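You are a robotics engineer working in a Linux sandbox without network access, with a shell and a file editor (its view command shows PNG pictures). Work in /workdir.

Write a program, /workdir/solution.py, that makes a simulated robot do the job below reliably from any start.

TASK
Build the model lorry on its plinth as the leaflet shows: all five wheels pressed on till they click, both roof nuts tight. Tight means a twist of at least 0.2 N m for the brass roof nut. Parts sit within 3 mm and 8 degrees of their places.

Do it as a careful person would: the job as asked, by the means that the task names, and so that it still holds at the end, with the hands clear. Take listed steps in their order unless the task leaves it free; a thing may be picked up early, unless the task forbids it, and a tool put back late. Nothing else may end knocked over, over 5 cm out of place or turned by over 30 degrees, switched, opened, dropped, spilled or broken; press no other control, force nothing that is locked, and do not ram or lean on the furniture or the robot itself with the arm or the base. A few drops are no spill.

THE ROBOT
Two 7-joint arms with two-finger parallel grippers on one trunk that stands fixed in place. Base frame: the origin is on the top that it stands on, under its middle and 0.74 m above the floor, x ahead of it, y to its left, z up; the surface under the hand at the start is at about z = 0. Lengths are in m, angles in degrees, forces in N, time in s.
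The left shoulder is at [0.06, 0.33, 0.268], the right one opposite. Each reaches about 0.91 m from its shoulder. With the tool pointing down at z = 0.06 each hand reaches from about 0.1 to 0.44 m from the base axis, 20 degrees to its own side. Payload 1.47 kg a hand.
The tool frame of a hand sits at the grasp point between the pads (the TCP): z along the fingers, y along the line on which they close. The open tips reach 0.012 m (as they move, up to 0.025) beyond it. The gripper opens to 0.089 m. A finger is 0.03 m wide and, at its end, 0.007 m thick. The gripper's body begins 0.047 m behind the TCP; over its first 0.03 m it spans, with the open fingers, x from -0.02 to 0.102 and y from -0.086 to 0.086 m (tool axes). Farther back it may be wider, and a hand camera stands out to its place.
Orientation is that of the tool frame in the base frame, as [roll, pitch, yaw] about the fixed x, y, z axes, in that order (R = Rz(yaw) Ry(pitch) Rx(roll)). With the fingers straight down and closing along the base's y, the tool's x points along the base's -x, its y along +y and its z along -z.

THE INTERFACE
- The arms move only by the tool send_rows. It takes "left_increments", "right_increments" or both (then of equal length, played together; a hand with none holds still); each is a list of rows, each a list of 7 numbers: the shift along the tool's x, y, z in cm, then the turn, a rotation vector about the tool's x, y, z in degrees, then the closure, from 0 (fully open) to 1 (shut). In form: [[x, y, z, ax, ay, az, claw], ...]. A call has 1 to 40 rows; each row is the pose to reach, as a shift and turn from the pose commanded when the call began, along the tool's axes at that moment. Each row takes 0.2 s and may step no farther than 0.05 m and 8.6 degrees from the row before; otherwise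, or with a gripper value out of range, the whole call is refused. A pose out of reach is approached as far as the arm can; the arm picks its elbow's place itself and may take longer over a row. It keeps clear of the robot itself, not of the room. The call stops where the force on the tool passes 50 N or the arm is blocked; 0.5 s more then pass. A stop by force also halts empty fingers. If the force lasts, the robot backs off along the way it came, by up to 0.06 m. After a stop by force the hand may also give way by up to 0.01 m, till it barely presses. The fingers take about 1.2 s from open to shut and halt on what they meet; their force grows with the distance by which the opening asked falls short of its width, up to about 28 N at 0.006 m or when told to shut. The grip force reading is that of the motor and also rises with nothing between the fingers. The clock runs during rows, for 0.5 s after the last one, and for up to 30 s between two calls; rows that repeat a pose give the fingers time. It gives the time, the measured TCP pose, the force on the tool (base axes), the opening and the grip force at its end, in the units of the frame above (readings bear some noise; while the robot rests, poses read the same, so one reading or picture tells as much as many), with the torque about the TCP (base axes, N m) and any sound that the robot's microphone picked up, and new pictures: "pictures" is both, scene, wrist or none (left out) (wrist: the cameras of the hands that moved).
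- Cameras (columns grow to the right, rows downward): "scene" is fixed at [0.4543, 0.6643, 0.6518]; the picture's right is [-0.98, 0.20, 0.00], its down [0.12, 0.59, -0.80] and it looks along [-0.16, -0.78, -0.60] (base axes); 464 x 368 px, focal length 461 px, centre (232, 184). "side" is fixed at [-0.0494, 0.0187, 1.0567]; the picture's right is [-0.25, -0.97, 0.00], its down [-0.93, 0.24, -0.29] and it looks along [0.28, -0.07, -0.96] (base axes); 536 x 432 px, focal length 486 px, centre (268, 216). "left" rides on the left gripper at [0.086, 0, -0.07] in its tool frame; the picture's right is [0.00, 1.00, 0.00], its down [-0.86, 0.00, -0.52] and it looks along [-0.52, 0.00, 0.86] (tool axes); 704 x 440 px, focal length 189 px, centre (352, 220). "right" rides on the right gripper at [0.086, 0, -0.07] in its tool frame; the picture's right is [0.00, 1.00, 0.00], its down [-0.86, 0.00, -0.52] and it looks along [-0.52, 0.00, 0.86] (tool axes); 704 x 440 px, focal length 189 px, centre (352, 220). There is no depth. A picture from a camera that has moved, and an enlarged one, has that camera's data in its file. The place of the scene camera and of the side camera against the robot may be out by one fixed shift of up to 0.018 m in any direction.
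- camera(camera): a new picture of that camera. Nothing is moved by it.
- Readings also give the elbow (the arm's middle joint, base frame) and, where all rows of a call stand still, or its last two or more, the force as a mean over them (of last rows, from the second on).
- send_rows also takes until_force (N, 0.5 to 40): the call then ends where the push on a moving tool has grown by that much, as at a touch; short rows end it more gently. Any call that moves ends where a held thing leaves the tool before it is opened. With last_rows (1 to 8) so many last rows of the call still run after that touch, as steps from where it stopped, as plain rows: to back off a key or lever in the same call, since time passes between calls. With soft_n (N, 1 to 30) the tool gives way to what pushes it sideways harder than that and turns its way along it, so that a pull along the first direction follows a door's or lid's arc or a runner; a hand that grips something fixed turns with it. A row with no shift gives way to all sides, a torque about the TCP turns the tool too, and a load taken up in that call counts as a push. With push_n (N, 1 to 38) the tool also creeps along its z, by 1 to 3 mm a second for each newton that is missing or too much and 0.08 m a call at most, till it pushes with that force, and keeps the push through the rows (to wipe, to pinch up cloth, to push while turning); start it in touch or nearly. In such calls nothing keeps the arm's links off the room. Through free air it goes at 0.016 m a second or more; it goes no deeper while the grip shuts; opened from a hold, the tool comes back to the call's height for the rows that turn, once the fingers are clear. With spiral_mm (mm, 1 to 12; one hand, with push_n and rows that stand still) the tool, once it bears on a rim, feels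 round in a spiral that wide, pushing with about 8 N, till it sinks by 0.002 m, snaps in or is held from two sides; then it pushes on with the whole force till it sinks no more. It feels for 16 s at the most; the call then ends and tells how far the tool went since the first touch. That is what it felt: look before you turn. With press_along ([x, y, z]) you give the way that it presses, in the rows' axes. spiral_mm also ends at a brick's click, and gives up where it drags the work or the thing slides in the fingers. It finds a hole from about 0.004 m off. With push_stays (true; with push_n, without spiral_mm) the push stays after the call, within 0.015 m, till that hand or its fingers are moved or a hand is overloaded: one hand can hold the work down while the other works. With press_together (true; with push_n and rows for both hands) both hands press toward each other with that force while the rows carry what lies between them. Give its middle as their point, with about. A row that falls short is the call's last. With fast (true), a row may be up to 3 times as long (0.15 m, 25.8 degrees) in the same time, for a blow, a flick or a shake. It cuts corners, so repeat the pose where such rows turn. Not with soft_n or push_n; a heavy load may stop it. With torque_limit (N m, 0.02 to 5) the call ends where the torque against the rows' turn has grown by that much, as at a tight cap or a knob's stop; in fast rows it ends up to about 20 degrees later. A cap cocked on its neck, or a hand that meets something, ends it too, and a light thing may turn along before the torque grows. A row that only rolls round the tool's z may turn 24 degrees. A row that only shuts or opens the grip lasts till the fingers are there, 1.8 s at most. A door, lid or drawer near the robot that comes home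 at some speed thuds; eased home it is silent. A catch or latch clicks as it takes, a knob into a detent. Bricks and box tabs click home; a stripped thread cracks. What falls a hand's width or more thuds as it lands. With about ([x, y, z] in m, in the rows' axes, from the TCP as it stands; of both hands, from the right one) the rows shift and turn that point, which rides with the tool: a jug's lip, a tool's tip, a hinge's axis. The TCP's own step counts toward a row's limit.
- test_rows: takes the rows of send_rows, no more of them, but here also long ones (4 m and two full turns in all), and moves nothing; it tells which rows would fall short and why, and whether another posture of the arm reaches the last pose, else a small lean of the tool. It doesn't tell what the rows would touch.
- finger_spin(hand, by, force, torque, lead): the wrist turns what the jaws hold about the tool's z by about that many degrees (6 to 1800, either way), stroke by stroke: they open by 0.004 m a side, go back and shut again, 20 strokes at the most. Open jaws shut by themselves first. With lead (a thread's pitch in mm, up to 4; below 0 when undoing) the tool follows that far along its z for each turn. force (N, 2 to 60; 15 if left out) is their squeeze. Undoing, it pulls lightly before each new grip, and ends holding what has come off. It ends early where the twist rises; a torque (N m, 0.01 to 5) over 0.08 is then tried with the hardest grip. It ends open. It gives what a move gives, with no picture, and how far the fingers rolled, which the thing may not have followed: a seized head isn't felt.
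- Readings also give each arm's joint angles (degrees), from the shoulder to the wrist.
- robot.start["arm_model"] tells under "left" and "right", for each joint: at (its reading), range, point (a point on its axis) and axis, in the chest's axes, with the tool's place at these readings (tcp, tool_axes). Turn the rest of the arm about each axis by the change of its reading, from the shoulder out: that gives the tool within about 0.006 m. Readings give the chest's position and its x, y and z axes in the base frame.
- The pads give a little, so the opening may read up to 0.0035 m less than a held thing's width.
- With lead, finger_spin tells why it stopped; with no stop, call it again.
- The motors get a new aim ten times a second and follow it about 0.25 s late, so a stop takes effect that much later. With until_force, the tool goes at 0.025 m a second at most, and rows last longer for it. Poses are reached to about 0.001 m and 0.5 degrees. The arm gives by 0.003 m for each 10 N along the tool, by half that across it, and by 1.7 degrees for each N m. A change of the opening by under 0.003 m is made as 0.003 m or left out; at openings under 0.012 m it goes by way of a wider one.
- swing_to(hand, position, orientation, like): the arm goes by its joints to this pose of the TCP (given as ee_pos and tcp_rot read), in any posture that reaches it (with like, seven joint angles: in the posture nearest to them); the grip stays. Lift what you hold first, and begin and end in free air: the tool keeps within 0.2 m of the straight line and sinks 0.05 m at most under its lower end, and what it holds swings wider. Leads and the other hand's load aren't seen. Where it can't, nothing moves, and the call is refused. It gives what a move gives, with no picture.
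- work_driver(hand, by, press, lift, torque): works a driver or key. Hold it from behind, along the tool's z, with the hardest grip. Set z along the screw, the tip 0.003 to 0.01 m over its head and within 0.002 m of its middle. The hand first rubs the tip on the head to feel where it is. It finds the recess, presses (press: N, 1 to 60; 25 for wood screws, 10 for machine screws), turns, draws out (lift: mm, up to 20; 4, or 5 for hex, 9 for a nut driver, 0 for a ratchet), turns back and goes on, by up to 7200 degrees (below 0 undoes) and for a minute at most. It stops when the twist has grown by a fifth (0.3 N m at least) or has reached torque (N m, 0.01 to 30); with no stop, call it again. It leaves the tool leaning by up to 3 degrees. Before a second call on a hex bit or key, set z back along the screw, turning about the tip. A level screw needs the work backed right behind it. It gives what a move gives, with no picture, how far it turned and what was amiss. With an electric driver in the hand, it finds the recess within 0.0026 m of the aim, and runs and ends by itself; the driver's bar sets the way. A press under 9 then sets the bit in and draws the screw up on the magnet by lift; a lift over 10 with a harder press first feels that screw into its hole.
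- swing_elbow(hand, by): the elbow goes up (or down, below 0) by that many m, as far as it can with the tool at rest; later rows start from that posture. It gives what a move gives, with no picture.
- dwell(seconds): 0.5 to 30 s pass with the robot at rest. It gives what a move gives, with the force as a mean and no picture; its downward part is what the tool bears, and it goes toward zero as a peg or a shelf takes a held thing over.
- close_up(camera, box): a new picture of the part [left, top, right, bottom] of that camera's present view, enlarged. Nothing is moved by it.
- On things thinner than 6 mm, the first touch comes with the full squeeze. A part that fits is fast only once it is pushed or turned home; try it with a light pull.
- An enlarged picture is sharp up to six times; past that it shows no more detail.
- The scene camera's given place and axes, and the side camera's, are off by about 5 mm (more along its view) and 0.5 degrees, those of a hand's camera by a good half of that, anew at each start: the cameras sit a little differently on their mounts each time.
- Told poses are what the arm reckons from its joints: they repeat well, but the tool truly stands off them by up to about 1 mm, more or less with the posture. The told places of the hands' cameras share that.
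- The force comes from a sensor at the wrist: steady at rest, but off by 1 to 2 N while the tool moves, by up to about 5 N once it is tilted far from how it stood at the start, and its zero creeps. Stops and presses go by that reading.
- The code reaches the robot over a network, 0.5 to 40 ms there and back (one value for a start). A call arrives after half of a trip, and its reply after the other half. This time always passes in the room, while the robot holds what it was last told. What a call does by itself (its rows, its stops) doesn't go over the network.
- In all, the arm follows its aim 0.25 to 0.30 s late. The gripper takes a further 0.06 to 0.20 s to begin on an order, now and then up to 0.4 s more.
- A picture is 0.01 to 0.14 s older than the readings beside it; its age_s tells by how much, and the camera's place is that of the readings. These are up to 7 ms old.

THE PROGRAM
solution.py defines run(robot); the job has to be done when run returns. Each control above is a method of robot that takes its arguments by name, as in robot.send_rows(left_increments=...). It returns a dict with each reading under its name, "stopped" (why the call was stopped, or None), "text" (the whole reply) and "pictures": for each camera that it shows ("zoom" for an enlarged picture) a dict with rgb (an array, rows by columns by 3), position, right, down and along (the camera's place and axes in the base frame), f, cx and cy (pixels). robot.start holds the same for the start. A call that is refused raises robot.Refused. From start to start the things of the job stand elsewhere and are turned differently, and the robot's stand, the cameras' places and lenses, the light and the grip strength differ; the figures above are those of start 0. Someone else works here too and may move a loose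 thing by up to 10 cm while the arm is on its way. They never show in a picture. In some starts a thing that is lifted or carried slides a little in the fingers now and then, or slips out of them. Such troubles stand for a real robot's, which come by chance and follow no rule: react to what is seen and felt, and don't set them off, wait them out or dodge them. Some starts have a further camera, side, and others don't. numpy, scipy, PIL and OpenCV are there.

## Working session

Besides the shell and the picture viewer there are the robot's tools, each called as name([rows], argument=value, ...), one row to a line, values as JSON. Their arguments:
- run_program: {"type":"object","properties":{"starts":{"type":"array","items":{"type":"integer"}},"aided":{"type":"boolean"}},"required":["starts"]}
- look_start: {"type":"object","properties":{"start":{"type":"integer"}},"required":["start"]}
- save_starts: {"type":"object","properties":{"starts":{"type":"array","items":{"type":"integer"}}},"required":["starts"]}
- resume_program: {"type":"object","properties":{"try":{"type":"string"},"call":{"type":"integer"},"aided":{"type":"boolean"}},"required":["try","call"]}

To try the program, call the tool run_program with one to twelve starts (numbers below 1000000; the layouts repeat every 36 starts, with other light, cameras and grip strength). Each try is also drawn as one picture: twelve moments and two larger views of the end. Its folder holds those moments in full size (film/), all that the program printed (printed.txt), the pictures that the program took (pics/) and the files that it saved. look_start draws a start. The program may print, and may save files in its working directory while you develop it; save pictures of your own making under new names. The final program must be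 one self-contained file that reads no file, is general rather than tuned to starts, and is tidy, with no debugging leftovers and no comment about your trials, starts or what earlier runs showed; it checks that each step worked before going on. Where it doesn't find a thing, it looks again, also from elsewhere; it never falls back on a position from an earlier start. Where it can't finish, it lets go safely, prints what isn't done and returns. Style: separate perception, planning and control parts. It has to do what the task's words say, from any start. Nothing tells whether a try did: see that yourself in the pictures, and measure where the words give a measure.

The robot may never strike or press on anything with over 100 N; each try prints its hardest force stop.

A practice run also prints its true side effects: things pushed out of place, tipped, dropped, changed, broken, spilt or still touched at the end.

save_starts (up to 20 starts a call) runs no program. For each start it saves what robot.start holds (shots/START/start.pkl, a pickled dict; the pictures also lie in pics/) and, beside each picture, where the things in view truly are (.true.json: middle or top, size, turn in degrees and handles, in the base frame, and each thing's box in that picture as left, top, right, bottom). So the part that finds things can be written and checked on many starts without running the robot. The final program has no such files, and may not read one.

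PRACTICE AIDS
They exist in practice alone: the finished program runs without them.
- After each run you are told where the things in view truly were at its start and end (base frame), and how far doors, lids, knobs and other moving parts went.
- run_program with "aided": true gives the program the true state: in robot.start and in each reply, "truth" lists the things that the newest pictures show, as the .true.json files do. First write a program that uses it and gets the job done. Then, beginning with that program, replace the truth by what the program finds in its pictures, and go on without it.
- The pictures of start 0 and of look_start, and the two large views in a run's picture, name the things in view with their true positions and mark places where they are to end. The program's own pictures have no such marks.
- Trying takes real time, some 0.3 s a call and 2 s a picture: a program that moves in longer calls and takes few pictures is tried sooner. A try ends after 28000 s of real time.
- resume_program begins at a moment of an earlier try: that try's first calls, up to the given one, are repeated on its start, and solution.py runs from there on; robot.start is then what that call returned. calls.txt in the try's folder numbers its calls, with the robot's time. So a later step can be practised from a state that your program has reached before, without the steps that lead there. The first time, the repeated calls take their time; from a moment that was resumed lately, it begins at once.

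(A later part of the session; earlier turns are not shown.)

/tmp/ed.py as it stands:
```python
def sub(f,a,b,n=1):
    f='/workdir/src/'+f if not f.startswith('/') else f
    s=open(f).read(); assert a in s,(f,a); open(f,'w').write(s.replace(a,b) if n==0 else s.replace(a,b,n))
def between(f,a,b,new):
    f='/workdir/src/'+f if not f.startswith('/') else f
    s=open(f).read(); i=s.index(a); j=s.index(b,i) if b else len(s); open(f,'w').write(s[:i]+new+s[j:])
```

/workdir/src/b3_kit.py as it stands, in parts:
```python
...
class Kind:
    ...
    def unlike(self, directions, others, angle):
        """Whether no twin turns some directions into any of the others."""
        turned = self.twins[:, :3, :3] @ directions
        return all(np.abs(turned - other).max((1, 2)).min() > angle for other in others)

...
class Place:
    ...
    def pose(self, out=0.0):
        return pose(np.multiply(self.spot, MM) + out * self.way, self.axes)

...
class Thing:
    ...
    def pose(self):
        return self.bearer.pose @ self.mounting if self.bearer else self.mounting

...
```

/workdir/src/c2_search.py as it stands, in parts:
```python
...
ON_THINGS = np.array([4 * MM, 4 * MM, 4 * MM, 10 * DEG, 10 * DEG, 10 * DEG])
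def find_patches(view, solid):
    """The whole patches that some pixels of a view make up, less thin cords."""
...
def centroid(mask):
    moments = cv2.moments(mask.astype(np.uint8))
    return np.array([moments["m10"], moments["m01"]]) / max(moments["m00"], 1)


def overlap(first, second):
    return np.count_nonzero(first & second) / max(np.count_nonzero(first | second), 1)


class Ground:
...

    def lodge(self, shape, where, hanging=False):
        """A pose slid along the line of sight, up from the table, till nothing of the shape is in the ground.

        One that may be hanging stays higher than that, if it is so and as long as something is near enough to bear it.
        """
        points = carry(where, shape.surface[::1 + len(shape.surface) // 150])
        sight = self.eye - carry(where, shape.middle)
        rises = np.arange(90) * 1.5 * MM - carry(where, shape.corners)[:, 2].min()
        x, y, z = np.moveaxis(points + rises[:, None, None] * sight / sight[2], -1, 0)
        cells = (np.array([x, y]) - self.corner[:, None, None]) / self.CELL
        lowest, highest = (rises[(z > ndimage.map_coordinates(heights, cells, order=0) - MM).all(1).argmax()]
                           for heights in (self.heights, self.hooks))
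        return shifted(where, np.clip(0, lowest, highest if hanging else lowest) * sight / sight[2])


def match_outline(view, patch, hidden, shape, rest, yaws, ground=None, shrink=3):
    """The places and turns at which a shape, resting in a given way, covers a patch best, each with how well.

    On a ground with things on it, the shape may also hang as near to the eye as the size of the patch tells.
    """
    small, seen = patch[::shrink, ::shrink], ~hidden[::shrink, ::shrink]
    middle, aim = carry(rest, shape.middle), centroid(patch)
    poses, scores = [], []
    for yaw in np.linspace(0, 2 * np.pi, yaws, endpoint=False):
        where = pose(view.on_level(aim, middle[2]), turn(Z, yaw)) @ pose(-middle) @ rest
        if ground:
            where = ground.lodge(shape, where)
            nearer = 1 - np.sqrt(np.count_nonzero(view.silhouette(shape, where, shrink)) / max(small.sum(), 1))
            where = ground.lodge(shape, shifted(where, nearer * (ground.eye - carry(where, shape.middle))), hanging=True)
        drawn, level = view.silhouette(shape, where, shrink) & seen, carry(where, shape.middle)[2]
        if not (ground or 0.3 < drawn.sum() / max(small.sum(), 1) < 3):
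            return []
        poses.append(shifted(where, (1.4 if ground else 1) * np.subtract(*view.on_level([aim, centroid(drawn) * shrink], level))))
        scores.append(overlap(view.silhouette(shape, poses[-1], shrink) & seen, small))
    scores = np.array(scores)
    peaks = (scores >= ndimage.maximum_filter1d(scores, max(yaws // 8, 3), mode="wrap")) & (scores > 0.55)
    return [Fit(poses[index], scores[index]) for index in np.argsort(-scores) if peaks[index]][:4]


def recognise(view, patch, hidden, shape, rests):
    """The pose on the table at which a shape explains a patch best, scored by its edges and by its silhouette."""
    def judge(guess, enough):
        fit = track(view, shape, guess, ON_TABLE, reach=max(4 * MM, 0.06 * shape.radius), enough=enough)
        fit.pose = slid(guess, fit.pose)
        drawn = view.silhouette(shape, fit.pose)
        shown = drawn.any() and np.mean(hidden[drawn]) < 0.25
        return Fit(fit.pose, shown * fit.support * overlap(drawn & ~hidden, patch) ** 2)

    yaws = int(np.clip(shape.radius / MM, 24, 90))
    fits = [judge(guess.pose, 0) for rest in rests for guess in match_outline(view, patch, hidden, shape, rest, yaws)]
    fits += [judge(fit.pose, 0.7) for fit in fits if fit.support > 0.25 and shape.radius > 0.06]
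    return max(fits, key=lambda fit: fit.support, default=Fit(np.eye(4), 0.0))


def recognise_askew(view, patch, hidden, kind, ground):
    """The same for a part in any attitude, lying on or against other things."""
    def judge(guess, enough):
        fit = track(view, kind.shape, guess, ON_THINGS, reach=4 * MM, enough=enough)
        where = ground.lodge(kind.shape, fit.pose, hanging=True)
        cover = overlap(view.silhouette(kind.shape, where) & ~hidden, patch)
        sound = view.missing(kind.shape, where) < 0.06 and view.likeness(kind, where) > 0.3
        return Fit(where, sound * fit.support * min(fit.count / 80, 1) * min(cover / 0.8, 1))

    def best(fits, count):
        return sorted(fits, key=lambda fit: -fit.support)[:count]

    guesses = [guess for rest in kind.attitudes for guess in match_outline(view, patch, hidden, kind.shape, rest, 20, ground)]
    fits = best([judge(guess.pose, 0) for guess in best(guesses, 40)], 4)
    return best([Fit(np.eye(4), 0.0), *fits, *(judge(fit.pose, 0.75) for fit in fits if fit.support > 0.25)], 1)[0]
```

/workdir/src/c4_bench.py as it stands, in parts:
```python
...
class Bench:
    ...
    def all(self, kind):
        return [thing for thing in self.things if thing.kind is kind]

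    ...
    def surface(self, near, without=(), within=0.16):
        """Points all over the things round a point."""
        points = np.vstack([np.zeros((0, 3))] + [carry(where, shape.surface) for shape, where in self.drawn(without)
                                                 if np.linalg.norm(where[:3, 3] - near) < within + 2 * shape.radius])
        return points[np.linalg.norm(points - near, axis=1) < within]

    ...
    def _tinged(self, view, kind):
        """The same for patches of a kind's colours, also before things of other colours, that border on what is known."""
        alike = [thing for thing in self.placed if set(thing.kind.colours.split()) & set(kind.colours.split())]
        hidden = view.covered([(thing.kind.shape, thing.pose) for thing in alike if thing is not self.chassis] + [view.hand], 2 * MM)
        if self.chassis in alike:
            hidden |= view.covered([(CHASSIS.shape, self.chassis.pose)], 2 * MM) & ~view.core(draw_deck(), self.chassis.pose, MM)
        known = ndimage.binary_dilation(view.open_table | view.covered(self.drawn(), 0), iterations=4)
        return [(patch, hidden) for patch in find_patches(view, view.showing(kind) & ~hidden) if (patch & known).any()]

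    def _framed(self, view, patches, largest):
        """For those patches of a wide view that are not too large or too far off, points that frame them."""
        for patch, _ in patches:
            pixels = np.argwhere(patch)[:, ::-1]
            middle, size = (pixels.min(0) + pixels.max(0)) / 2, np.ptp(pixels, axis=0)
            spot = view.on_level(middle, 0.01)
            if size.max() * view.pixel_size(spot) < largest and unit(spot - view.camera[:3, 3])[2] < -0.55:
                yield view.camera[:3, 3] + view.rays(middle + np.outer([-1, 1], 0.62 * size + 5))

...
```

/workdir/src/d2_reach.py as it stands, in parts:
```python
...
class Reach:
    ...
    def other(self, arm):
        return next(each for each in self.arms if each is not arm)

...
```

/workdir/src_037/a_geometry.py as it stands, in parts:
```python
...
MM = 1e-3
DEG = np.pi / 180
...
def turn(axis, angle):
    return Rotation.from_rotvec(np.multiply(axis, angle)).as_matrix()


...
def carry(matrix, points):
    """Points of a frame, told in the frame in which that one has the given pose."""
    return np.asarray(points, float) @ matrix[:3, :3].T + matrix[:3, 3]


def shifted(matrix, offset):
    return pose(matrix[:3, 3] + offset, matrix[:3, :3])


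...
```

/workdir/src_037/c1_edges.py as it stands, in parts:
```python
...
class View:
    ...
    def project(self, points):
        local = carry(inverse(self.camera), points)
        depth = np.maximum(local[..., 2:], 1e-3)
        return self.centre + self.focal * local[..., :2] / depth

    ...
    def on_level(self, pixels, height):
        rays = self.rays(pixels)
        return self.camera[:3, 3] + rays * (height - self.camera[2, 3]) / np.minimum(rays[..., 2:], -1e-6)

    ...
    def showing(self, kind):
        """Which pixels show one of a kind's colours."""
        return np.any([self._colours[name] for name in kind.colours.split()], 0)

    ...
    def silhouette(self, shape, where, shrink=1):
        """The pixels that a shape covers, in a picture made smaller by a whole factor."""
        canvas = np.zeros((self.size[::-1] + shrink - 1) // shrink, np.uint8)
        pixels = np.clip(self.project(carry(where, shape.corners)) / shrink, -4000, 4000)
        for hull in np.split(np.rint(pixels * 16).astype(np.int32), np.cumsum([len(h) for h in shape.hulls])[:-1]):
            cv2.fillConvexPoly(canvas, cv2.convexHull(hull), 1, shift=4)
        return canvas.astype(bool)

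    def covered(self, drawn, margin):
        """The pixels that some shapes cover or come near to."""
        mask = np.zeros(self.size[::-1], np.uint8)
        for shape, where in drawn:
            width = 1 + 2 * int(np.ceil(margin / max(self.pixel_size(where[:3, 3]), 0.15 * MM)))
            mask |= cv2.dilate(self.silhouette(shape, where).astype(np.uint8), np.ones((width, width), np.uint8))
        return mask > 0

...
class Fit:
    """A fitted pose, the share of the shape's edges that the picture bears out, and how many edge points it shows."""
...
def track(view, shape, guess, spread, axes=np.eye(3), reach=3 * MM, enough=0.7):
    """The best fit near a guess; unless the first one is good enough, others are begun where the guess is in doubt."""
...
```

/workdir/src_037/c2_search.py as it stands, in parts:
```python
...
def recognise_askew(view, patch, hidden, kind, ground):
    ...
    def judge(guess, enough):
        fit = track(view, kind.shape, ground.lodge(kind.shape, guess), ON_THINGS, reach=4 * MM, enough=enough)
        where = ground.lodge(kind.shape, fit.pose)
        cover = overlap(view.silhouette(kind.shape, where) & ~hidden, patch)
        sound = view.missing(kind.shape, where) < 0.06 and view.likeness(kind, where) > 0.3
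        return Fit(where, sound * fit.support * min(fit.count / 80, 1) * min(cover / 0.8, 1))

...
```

View /workdir/v/m.png

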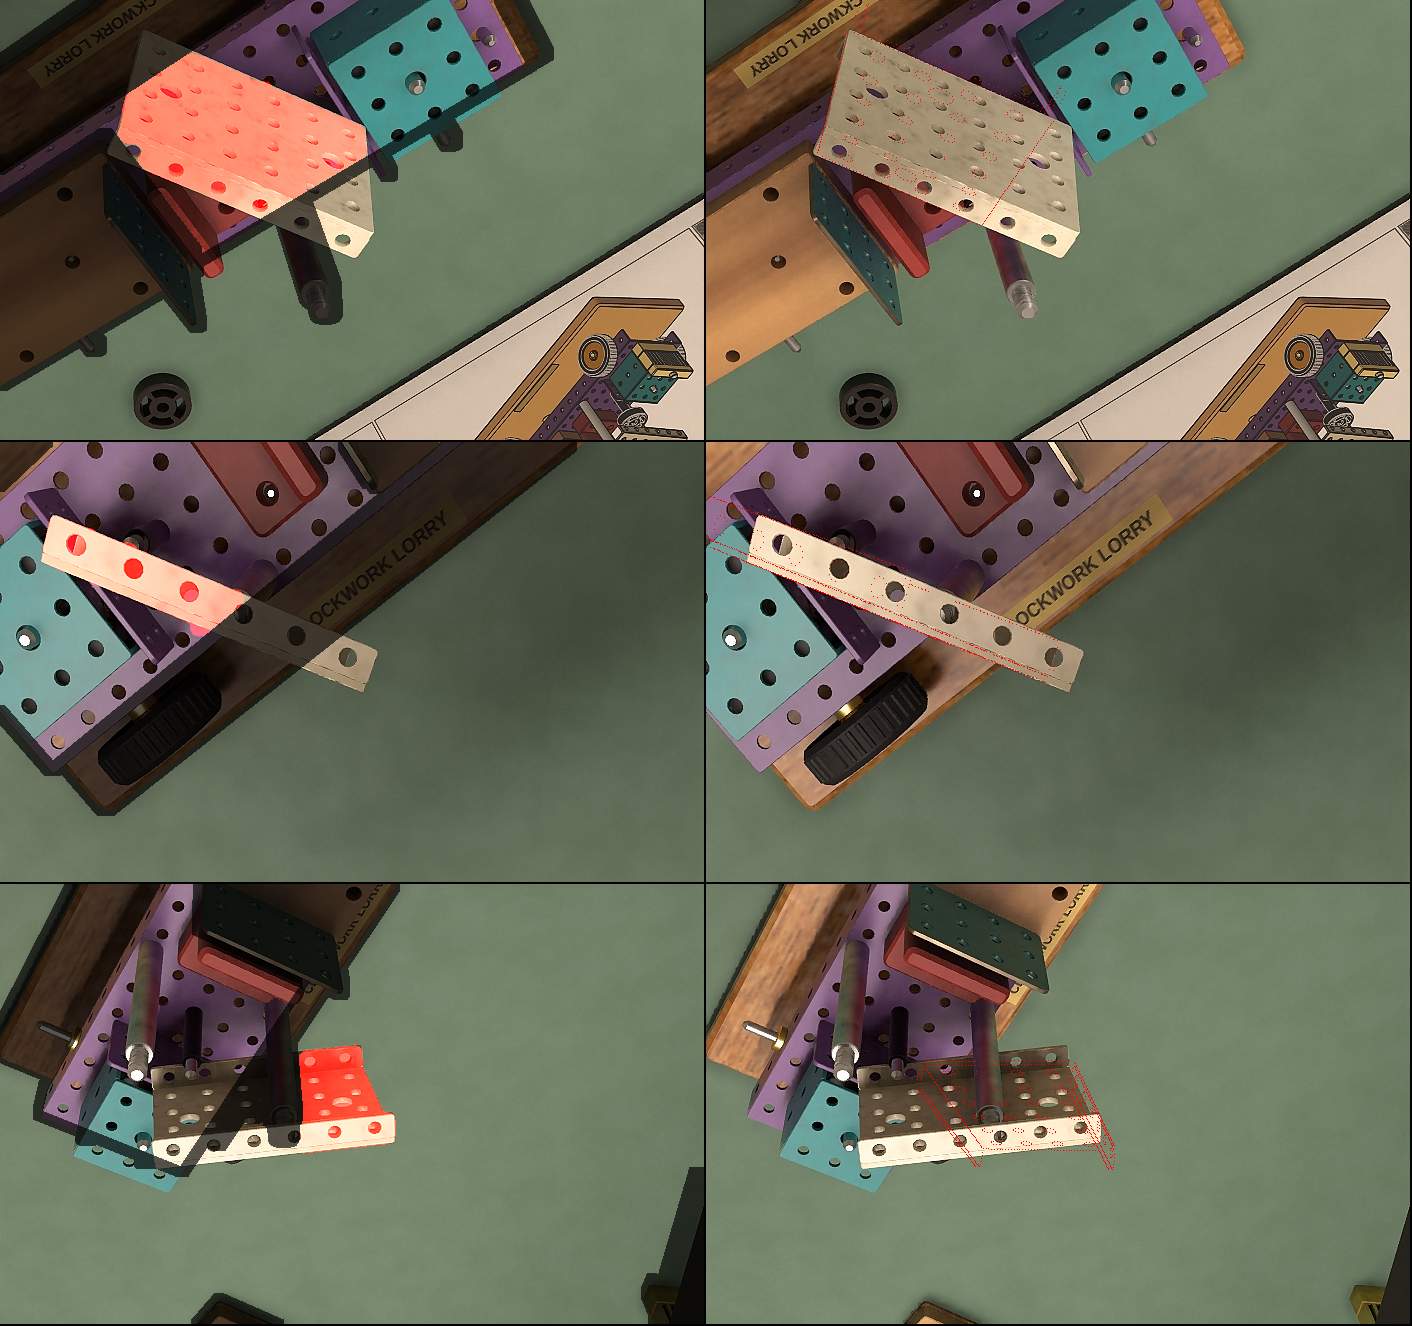

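```bash
cd /workdir; python - <<'E'
from ed import *
between('c2_search.py','def match_outline','def recognise(','''def laid(view, pixel, shape, rest, yaw):
    """A shape's pose with its middle at a pixel, resting in a given way and turned by an angle."""
    middle = carry(rest, shape.middle)
    return pose(view.on_level(pixel, middle[2]), turn(Z, yaw)) @ pose(-middle) @ rest


def nudged(view, shape, where, pixels):
    """A pose shifted on the level by so many pixels."""
    middle = carry(where, shape.middle)
    return shifted(where, view.on_level(view.project(middle) + pixels, middle[2]) - middle)


def match_outline(view, patch, hidden, shape, rest, yaws, shrink=3):
    """The places and turns at which a shape, resting in a given way, covers a patch best, each with how well."""
    small, seen, aim = patch[::shrink, ::shrink], ~hidden[::shrink, ::shrink], centroid(patch)
    poses, scores = [], []
    for yaw in np.linspace(0, 2 * np.pi, yaws, endpoint=False):
        where = laid(view, aim, shape, rest, yaw)
        drawn = view.silhouette(shape, where, shrink) & seen
        if not 0.3 < drawn.sum() / max(small.sum(), 1) < 3:
            return []
        poses.append(nudged(view, shape, where, aim - centroid(drawn) * shrink))
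        scores.append(overlap(view.silhouette(shape, poses[-1], shrink) & seen, small))
    scores = np.array(scores)
    peaks = (scores >= ndimage.maximum_filter1d(scores, max(yaws // 8, 3), mode="wrap")) & (scores > 0.55)
    return [Fit(poses[index], scores[index]) for index in np.argsort(-scores) if peaks[index]][:4]


def match_askew(view, patch, hidden, kind, ground, shrink=4):
    """For each attitude and each likely height of a part, the place at which it covers a patch best, and how well."""
    shape, aim, reach = kind.shape, centroid(patch), 18
    small, seen = (np.pad(mask[::shrink, ::shrink], reach).astype(np.float32) for mask in (patch, ~hidden))
    for rest, yaw in itertools.product(kind.attitudes, np.arange(0, 360, 15) * DEG):
        for where in ground.perches(shape, laid(view, aim, shape, rest, yaw)):
            drawn = view.silhouette(shape, where, shrink).astype(np.uint8)
            left, top, width, height = cv2.boundingRect(drawn)
            if width:
                stamp = drawn[top:top + height, left:left + width].astype(np.float32)
                common, shown = (cv2.matchTemplate(mask[top:top + height + 2 * reach, left:left + width + 2 * reach],
                                                   stamp, cv2.TM_CCORR) for mask in (small, seen))
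                _, score, _, spot = cv2.minMaxLoc(common / (shown + small.sum() - common + 0.1 * (stamp.sum() - shown)))
                yield Fit(nudged(view, shape, where, np.subtract(spot, reach) * shrink), score)


''')
between('c2_search.py','    def lodge(','def laid','''    def _rises(self, shape, where):
        """The way to the eye, and how far up it a shape is clear of the ground, and of all that it might hang on."""
        points = carry(where, shape.surface[::1 + len(shape.surface) // 100])
        sight = self.eye - carry(where, shape.middle)
        rises = np.arange(66) * 2 * MM - carry(where, shape.corners)[:, 2].min()
        x, y, z = np.moveaxis(points + rises[:, None, None] * sight / sight[2], -1, 0)
        cells = tuple(np.clip(np.rint((each - low) / self.CELL).astype(int), 0, count - 1)
                      for each, low, count in zip((x, y), self.corner, self.heights.shape))
        return sight / sight[2], *(rises[(z > heights[cells] - MM).all(1).argmax()] for heights in (self.heights, self.hooks))

    def perches(self, shape, where):
        """The poses on a line of sight at which a shape may have come to rest."""
        way, lowest, highest = self._rises(shape, where)
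        return [shifted(where, rise * way) for rise in np.arange(lowest, highest + MM, 0.02)]

    def lodge(self, shape, where):
        """A pose slid along the line of sight, as little as will do, to where something may bear it."""
        way, lowest, highest = self._rises(shape, where)
        return shifted(where, np.clip(0, lowest, highest) * way)


''')
between('c2_search.py','        fit = track(view, kind.shape, guess, ON_THINGS','        cover =','''        fit = track(view, kind.shape, ground.lodge(kind.shape, guess), ON_THINGS, reach=4 * MM, enough=enough)
        where = ground.lodge(kind.shape, fit.pose)
''')
sub('c2_search.py','''    guesses = [guess for rest in kind.attitudes for guess in match_outline(view, patch, hidden, kind.shape, rest, 20, ground)]
    fits = best([judge(guess.pose, 0) for guess in best(guesses, 40)], 4)
''','''    guesses = []
    for guess in best(match_askew(view, patch, hidden, kind, ground), 300):
        if guess.support > 0.5 and kind.unlike(guess.pose[:3, :3].T, [other[:3, :3].T for other in guesses], 10 * DEG):
            guesses.append(guess.pose)
    fits = best([judge(guess, 0) for guess in guesses[:40]], 4)
''')
between('c4_bench.py','        known = ndimage.binary_dilation(view.open_table','    def _framed','''        known = ndimage.binary_dilation(view.open_table | view.covered(self.drawn(), 0), iterations=4)
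        labels, _ = ndimage.label(ndimage.binary_closing(view.showing(kind), iterations=2))
        joined = {}
        for patch in find_patches(view, view.showing(kind) & ~hidden):
            if (patch & known).any():
                label = np.bincount(labels[patch]).argmax()
                joined[label] = joined.get(label, False) | patch
        return [(patch, hidden & (view.showing(kind) | view.fingers)) for patch in joined.values()]

''')
E
./mk.sh exp/j0.py; time OMP_NUM_THREADS=1 timeout 500 python -m exp.t
```

```text
688 0.3934197946130766 [ 0.3624 -0.0429  0.1124] [-0.028   0.9674  0.2518]
701 0.49448439882734097 [ 0.366  -0.0428  0.1091] [ 0.1295  0.9659 -0.2244]
713 0.4730093043644753 [ 0.3649 -0.0416  0.106 ] [ 0.0991  0.9708 -0.2184]
real	0m40.576s
user	0m40.435s
sys	0m0.116s
```

View /workdir/v/m.png

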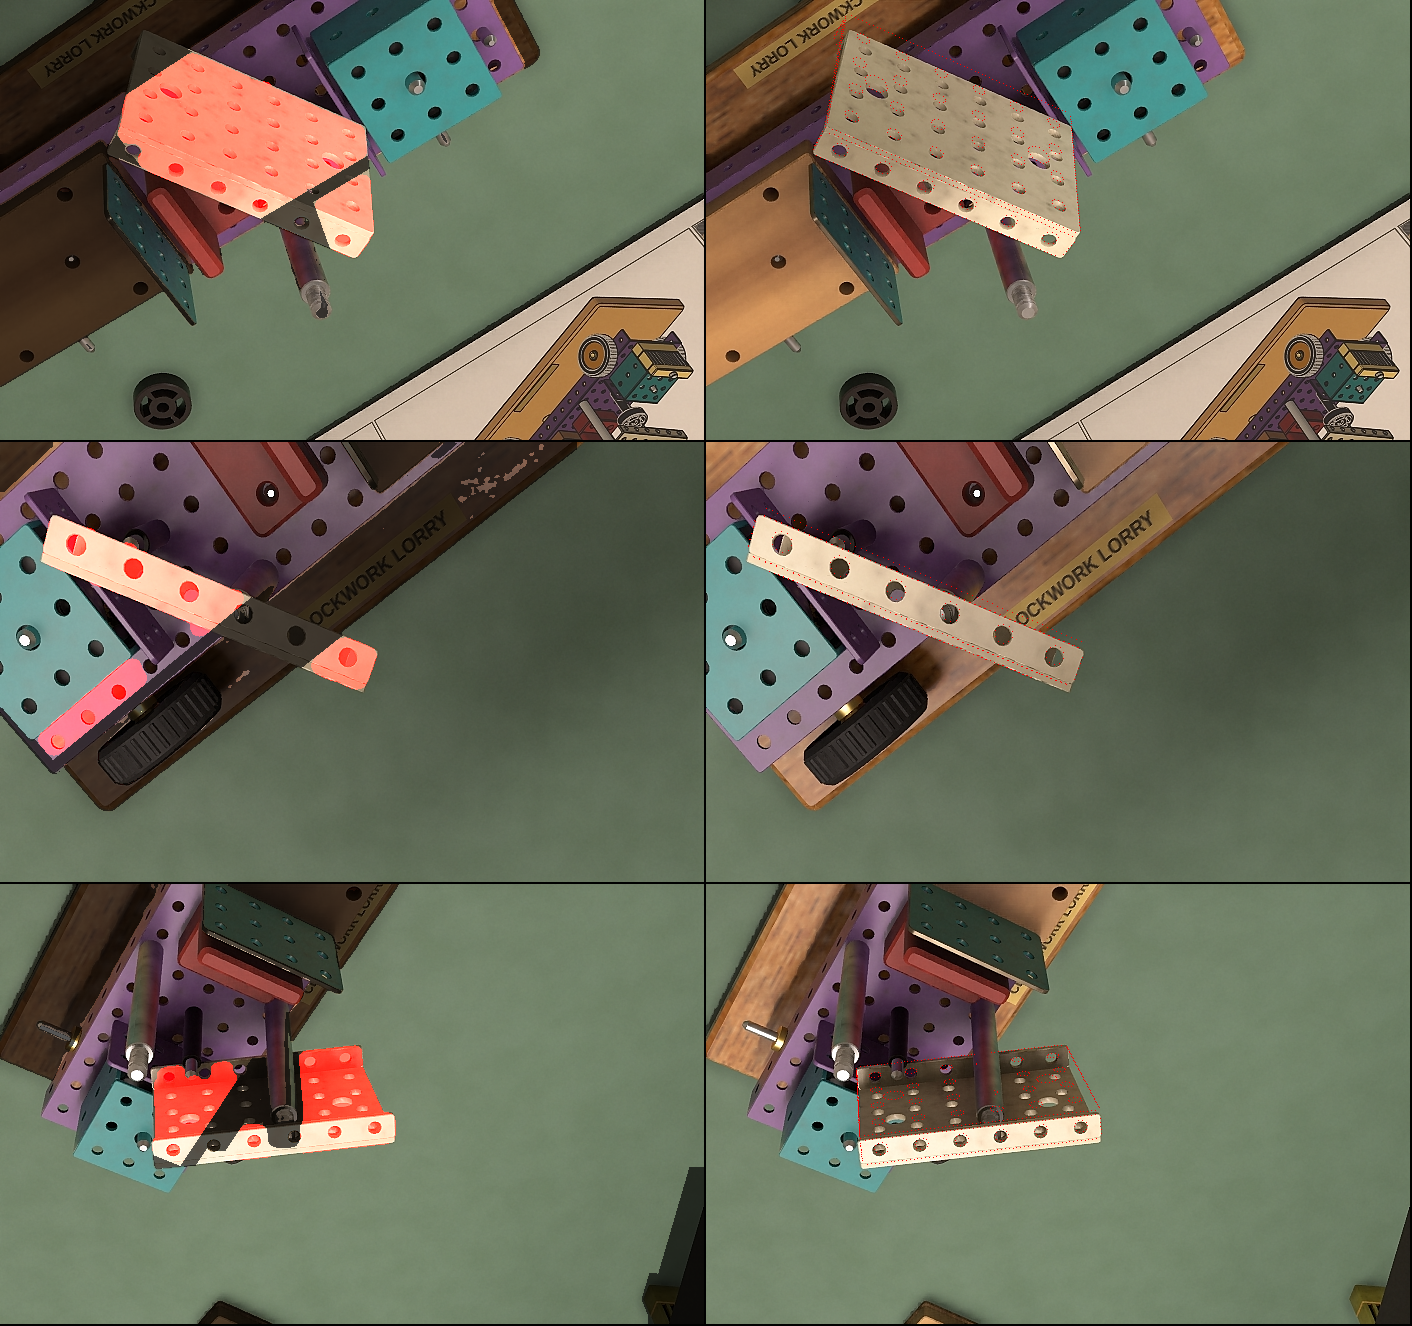

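```bash
cd /workdir; export OMP_NUM_THREADS=1; (timeout 280 python -m exp.rum 038_start151 radiator 196 222 > /tmp/a.txt 2>&1; timeout 100 python -m exp.rum 038_start172 sideboard 447 486 >> /tmp/a.txt 2>&1 ) & timeout 280 python -m exp.rum 037_start87 radiator 760 769 > /tmp/b.txt 2>&1; wait; cat /tmp/a.txt /tmp/b.txt;  awk '/STEP .* load bed/{p=1} p{print} /RESULT load bed/{p=0}' runs/038_start144/log.txt | cut -c1-180 | head -60
```

```text
198 f189 signs [[376.0, -351.0]] 0.5s
202 f189 signs [[454.0, -138.0], [363.0, -336.0], [390.0, 172.0], [390.0, 125.0]] 0.6s
203 f784     0.00 [ 0.  0. 21.] [0. 0. 1.] 1.0s
204 f811  0.3s
207 f1123  0.1s
208 f1123  0.2s
209 f1123  0.2s
211 f189 signs [] 0.5s
212 f1137  0.2s
214 f1123  0.5s
216 f189 signs [[349.0, -363.0], [387.0, 310.0], [388.0, 359.0], [388.0, 408.0]] 0.5s
217 f1137  0.2s
218 f1123     0.46 [335. 216.  26.] [ 0.54 -0.79  0.28] 5.2s
220 f1137     0.00 [ 0.  0. 21.] [0. 0. 1.]    0.00 [ 0.  0. 21.] [0. 0. 1.]    0.00 [ 0.  0. 21.] [0. 0. 1.]    0.00 [ 0.  0. 21.] [0. 0. 1.]    0.00 [ 0.  0. 21.] [0. 0. 1.]    0.41 [393. 534.  18.] [ 0.88 -0.46  0.14]    0.00 [ 0.  0. 21.] [0. 0. 1.] 11.2s
451 f189 signs [[349.0, -202.0], [348.0, -202.0]] 0.7s
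452 f1127     0.71 [ 341. -190.   11.] [0.25 0.97 0.08] 10.3s
453 f1123     0.38 [390. 353.  30.] [ 0.68  0.71 -0.18]    0.48 [385. 409.  22.] [ 0.54 -0.84 -0.07] 12.8s
456 f1127     0.74 [ 341. -190.   11.] [0.24 0.97 0.08] 9.0s
458 f189 signs [[-54.0, -402.0], [349.0, -204.0], [345.0, -209.0]] 0.5s
459 f1123     0.66 [ 351. -189.   13.] [-0.29  0.95 -0.08] 8.7s
472 f189 signs [[333.0, -195.0], [333.0, -196.0]] 0.7s
473 f1123     0.75 [ 332. -193.   10.] [0.22 0.97 0.09] 6.3s
475 f1127     0.70 [ 332. -193.   10.] [0.22 0.97 0.09] 9.3s
482 f189 signs [[333.0, -193.0], [332.0, -195.0]] 0.2s
483 f1123     0.71 [ 329. -195.    9.] [0.22 0.97 0.05] 7.3s
485 f1123     0.70 [ 329. -195.    9.] [0.22 0.97 0.06] 6.6s
767 f189 signs [[251.0, 143.0], [253.0, 143.0]] 0.3s
768 f1123     0.68 [253. 140.  14.] [ 0.91  0.41 -0.02] 7.3s
293 STEP 9 load bed clock 413.4 real 932
293   plan load bed [ 443. -483.   25.] to chassis w 56.9 tip [-32.   0.   4.] total 0.63 right lean 0 [-22 -16   0 137   0  59   0] cost 0.03 ret 0.00 sweep 0
302     measure load bed s 0.89 m 0.000 c 0.89 [-0.7 -0.3 -0.4  0.3  0.5 -0. ] err [-0.4  0.4 -0.4]
305     grip 57.3 (56.9) 27.6
306   put right lean 0 [ 33 -24   0 144   0  61 105] cost 0.04 ret 0.00 sweep 0
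311 DROP load bed [ 346. -147.  210.]
312    ! send_rows None thud
313 SETBACK dropped on purpose
317     measure load bed s 0.33 m 0.000 c 0.70 [ 0.5 -2.3 -1.2 -1.2  0.8  0.6] 
326     measure load bed s 0.01 m 1.000 c 0.01 [ 0.6  0.3  0.4 -0.3 -0.5 -0.6] 
327     measure load bed s 0.20 m 0.007 c 0.69 [ 1.7  0.3  0.6  1.1 -0.6 -0.4] 
335     measure load bed s 0.01 m 1.000 c 0.01 [ 0.2 -1.2  0.5 -0.3 -0.5  0.3] 
336     measure load bed s 0.20 m 0.000 c 0.57 [ 0.5  0.2 -0.2 -0.  -1.4  0.3] 
342     measure load bed s 0.01 m 0.955 c 0.01 [ 1.4 -0.2  0.4 -0.3 -0.5  0.9] 
343     measure load bed s 0.19 m 0.008 c 0.58 [ 3.   1.8 -1.6 -0.6 -1.5  0.6] 
351     measure load bed s 0.01 m 0.984 c 0.01 [ 0.1  0.8  0.4 -0.3 -0.5 -0.7] 
352     measure load bed s 0.20 m 0.090 c 0.68 [-0.2 -0.9  0.9 -1.9 -0.9 -0.5] 
366     measure load bed s 0.34 m 0.004 c 0.75 [ 4.  -1.1 -2.2 -0.9  0.8  0.3] 
380     measure load bed s 0.22 m 0.005 c 0.41 [-2.5 -1.7 -1.3  0.3  2.7  0.3] 
381   identify 0.83 load bed [ 370. -186.   79.] [ 0.   0.5 -0.9] |
381   plan load bed [ 382. -182.   58.] to TABLE [ 188. -112.   28.] w 1.6 tip [-49.  14.  74.] total 3.42 left lean 1 [-56  43   0  57   1  80 -72] cost 0.84 ret 0.00 sweep 0
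387   reconsider load bed 0.13903773276661804 0.3804479315902768
387     measure load bed s 0.39 m 0.009 c 0.81 [ 0.6 -1.9  0.9 -0.5 -3.8  1.7] 
390     grip 0.0 (1.6) 23.0
391 SETBACK the fingers missed the load bed
399     measure load bed s 0.27 m 0.001 c 0.81 [-3.2  2.3  0.1  0.2  0.4 -1.7] 
409     measure load bed s 0.26 m 0.029 c 0.79 [-5.6 -0.5  0.1 -0.4  0.1 -1.7] 
411   identify 0.51 load bed [ 380. -182.   89.] [-0.2 -0.7 -0.7] |
411   plan load bed [ 363. -191.   72.] to TABLE [ 213. -137.   28.] w 1.6 tip [-49. -32.  35.] total 2.34 left lean 10 [-62  27   0  87  -4  57 103] cost 0.15 ret 0.00 sweep 0
419   reconsider load bed 0.07543135387787861 0.2277425967360904
419     measure load bed s 0.23 m 0.000 c 0.83 [ 0.3  1.3  0.2  3.6  5.8 -1.2] 
419 SETBACK the load bed is not where it was
425     measure load bed s 0.20 m 0.000 c 0.93 [ 4.9 -0.8  0.1 -0.1 -0.1 -4.1] 
431     measure load bed s 0.17 m 0.000 c 0.83 [1.1 0.  0.  0.3 0.1 0.6] 
438     measure load bed s 0.22 m 0.044 c 0.81 [ 5.7 -1.5 -0.  -0.2  0.1 -4.1] 
444     measure load bed s 0.28 m 0.015 c 0.85 [ 0.9  0.4 -0.1 -0.   0.1 -0.6] 
445   identify 0.38 load bed [ 377. -203.   71.] [-0.7 -0.2  0.6] |
447   identify 0.38 load bed [ 377. -202.   74.] [-0.8 -0.2  0.6] |
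452     measure load bed s 0.33 m 0.028 c 0.64 [2.5 0.2 0.  0.2 0.  5.8] 
460     measure load bed s 0.27 m 0.000 c 0.89 [ 0.6  0.5  0.1 -0.1 -0.2 -0.5] 
472     measure load bed s 0.13 m 0.053 c 0.56 [ 0.6 -1.3  0.  -0.  -0.   0.3] 
475   identify 0.69 load bed [ 368. -178.   69.] [0.1 0.2 1. ] |
475   plan load bed [ 361. -175.   93.] to chassis w 56.9 tip [-32.   0.   8.] total 0.70 left lean 16 [-61   9   0 113  14  46  12] cost 0.19 ret 0.00 sweep 0
482   reconsider load bed 0.35575559923242545 0.13788563514002852
482     measure load bed s 0.15 m 0.012 c 0.81 [ 0.7 -1.   0.1  1.2 -1.4  0.1] 
482 SETBACK the load bed is not where it was
489     measure load bed s 0.15 m 0.000 c 0.70 [-0.3  0.9  0.  -0.2 -0.1  0.9] 
503     measure load bed s 0.09 m 0.010 c 0.65 [-0.1  0.2 -0.   0.3 -0.2  0.4] 
515     measure load bed s 0.17 m 0.011 c 0.64 [ 1.6 -4.8 -0.   0.6  0.1  0.9] err [-10.    3.5   2.4]
516   identify 0.22 load bed [ 384. -204.   71.] [-0.7 -0.   0.7] |
516   identify 0.39 load bed [ 379. -211.   61.] [-0.7 -0.1  0.7] |
517   identify 0.75 load bed [ 390. -182.  118.] [ 0.9 -0.4 -0.2] |
517   plan load bed [ 367. -191.  113.] to TABLE [188. 588.   0.] w 56.9 tip [42.  0. 17.] total 4.35 left lean 49 [-73  12   0 117  66  49  36] cost 2.02 ret 0.00 sweep 0
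525   reconsider load bed 0.2084957659922593 0.22404008902940928
525     measure load bed s 0.22 m 0.000 c 0.51 [-1.2 -0.5  1.3 -0.8 -0.9  0.1] 
525 SETBACK the load bed is not where it was
531     measure load bed s 0.25 m 0.043 c 0.70 [ 2.3 -1.9  0.  -0.1  0.   0.4] 
532   identify 0.37 load bed [ 364. -184.  111.] [ 1.  -0.3  0. ] |
532   identify 0.39 load bed [ 364. -184.  111.] [ 1.  -0.3  0. ] |
533   identify 0.22 load bed [ 401. -242.   47.] [-0.7 -0.  -0.7] |
```

```bash
cd /workdir; export OMP_NUM_THREADS=1; (timeout 200 python -m exp.rum 038_start144 load 313 382 > /tmp/a.txt 2>&1; cp v/m.png v/m1.png ) & timeout 200 python -m exp.show 038_start144 316 317 327 381 387 411 -n; cp v/m.png v/m2.png; wait; cat /tmp/a.txt
```

```text
315 f189 signs [[350.0, -164.0], [319.0, 127.0], [326.0, 275.0]] 0.9s
316 f1137  0.5s
318 f1137  0.2s
319 f1127  0.3s
320 f1137  0.4s
321 f1137  0.5s
323 f189 signs [[306.0, 304.0], [344.0, -173.0], [388.0, 370.0], [352.0, 275.0]] 0.6s
324 f1123     0.00 [ 0.  0. 25.] [0. 0. 1.]    0.00 [ 0.  0. 25.] [0. 0. 1.] 12.0s
325 f644     0.00 [ 0.  0. 25.] [0. 0. 1.]    0.00 [ 0.  0. 25.] [0. 0. 1.] 8.6s
328 f457     0.00 [ 0.  0. 25.] [0. 0. 1.]    0.00 [ 0.  0. 25.] [0. 0. 1.] 7.2s
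329 f655     0.00 [ 0.  0. 25.] [0. 0. 1.]    0.00 [ 0.  0. 25.] [0. 0. 1.] 8.6s
330 f957     0.00 [ 0.  0. 25.] [0. 0. 1.] 5.8s
331 f424     0.00 [ 0.  0. 25.] [0. 0. 1.]    0.00 [ 0.  0. 25.] [0. 0. 1.] 6.9s
333 f189 signs [[363.0, -189.0], [391.0, -248.0]] 0.6s
334 f1127  0.2s
337 f1123  0.2s
338 f1127  0.2s
340 f189 signs [[341.0, -197.0], [540.0, -306.0], [602.0, -371.0], [364.0, -257.0]] 0.6s
341 f1123  0.2s
344 f1123  0.2s
345 f585  0.4s
346 f1123  0.3s
347 f1123  0.2s
349 f189 signs [[531.0, -79.0], [610.0, -437.0], [584.0, -364.0], [533.0, -291.0], [309.0, 301.0], [326.0, -180.0], [334.0, 317.0], [351.0, 275.0]] 0.7s
350 f826     0.00 [ 0.  0. 25.] [0. 0. 1.]    0.00 [ 0.  0. 25.] [0. 0. 1.] 8.2s
353 f1127  0.3s
354 f1123  0.2s
355 f1137  0.3s
356 f1123  0.4s
357 f1127  0.3s
358 f956  0.3s
359 f558     0.00 [ 0.  0. 25.] [0. 0. 1.]    0.00 [ 0.  0. 25.] [0. 0. 1.] 6.8s
360 f760     0.00 [ 0.  0. 25.] [0. 0. 1.]    0.00 [ 0.  0. 25.] [0. 0. 1.] 8.3s
361 f1137  0.2s
362 f412     0.00 [ 0.  0. 25.] [0. 0. 1.]    0.00 [ 0.  0. 25.] [0. 0. 1.] 4.6s
363 f547     0.00 [ 0.  0. 25.] [0. 0. 1.]    0.00 [ 0.  0. 25.] [0. 0. 1.] 7.0s
365 f189 signs [[332.0, -170.0], [330.0, 274.0]] 0.8s
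367 f1123  0.4s
371 f189 signs [[379.0, -182.0], [246.0, 305.0], [234.0, 291.0]] 0.3s
372 f1127  0.2s
373 f857  0.2s
374 f1127  0.2s
376 f189 signs [[408.0, -167.0], [311.0, 299.0], [441.0, -196.0], [415.0, -108.0], [340.0, 299.0]] 0.8s
377 f1127     0.42 [ 379. -206.  109.] [-0.67  0.02  0.74] 7.5s
378 f1127     0.29 [ 370. -171.  115.] [ 0.96 -0.22  0.18] 10.6s
379 f1127     0.00 [ 0.  0. 25.] [0. 0. 1.]    0.00 [ 0.  0. 25.] [0. 0. 1.] 7.4s
381 f446     0.83 [ 379. -182.   53.] [ 0.02  0.33 -0.94] 9.8sTraceback (most recent call last):
  File "<frozen runpy>", line 203, in _run_module_as_main
  File "<frozen runpy>", line 88, in _run_code
  File "/workdir/exp/show.py", line 6, in <module>
    for v in V:
             ^
  File "/workdir/lab.py", line 28, in views
    ims=pickle.load(open(cache,'rb'))
EOFError: Ran out of input
```

View /workdir/v/m2.png

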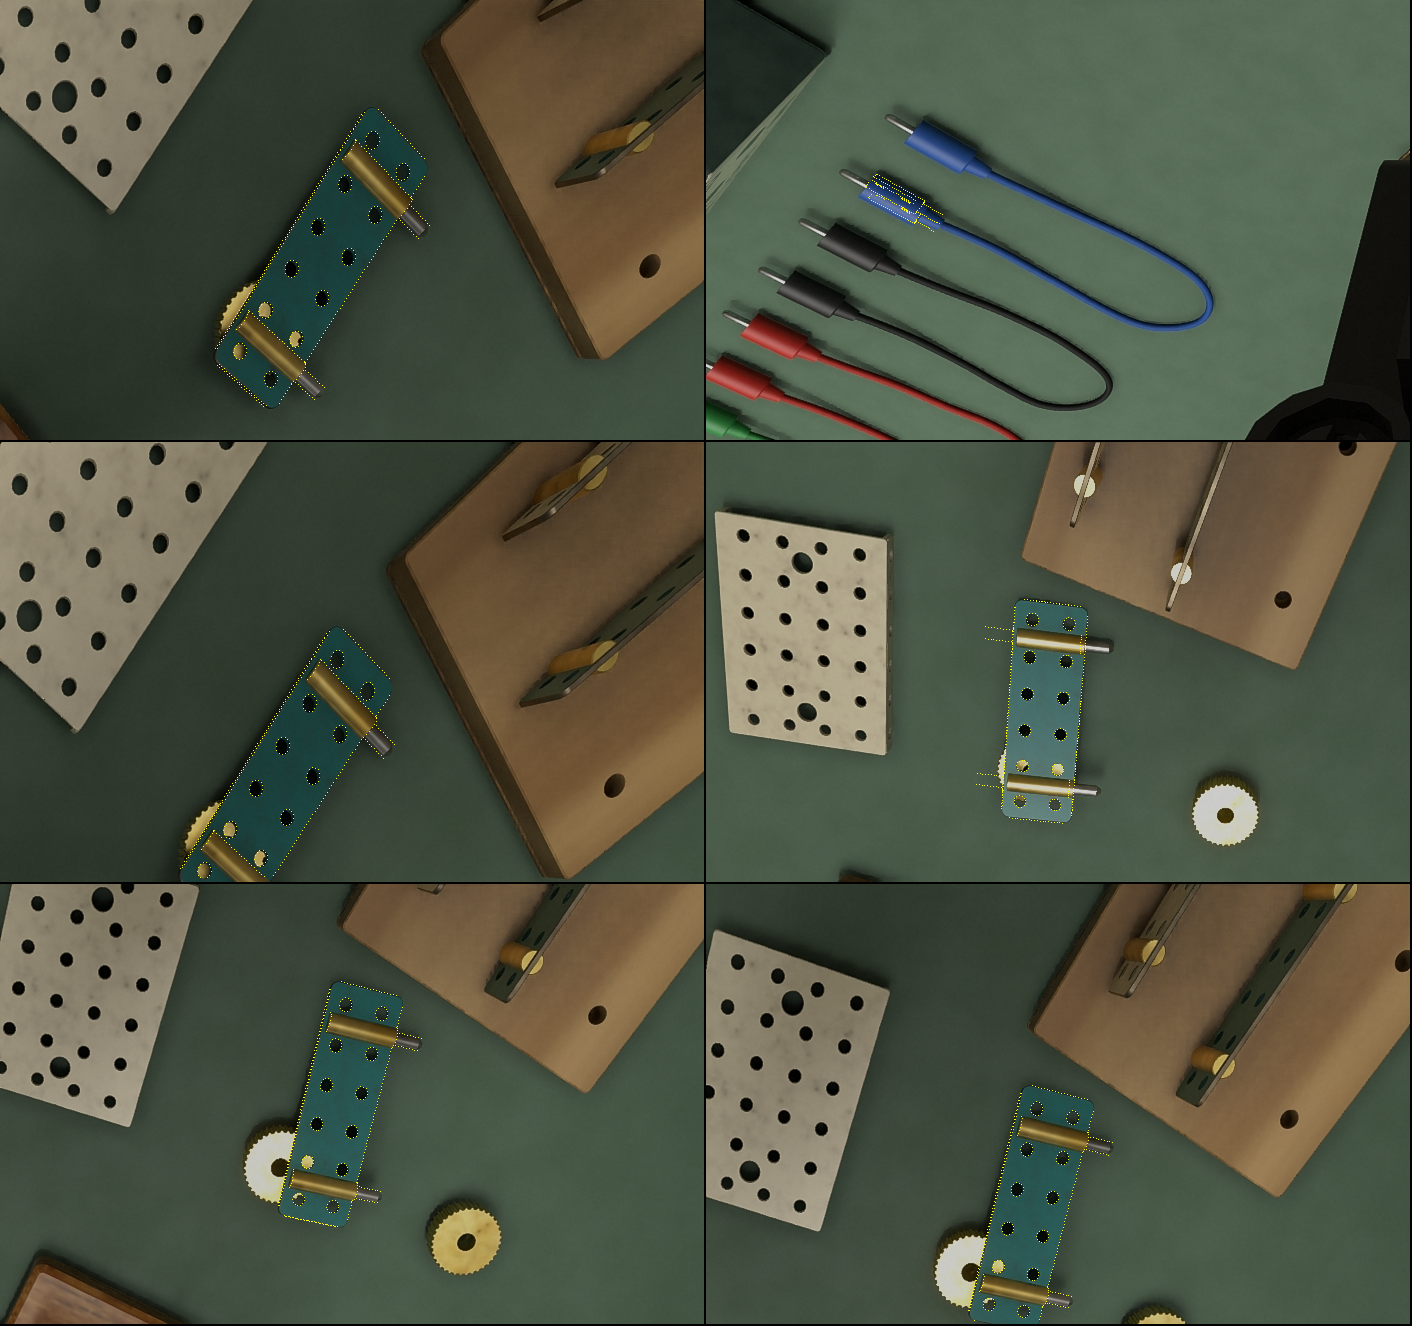

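```bash
cd /workdir; export OMP_NUM_THREADS=1; timeout 200 python -m exp.show 038_start144 315 316 317 377 381 387 -n
```

```text
(no output)
```

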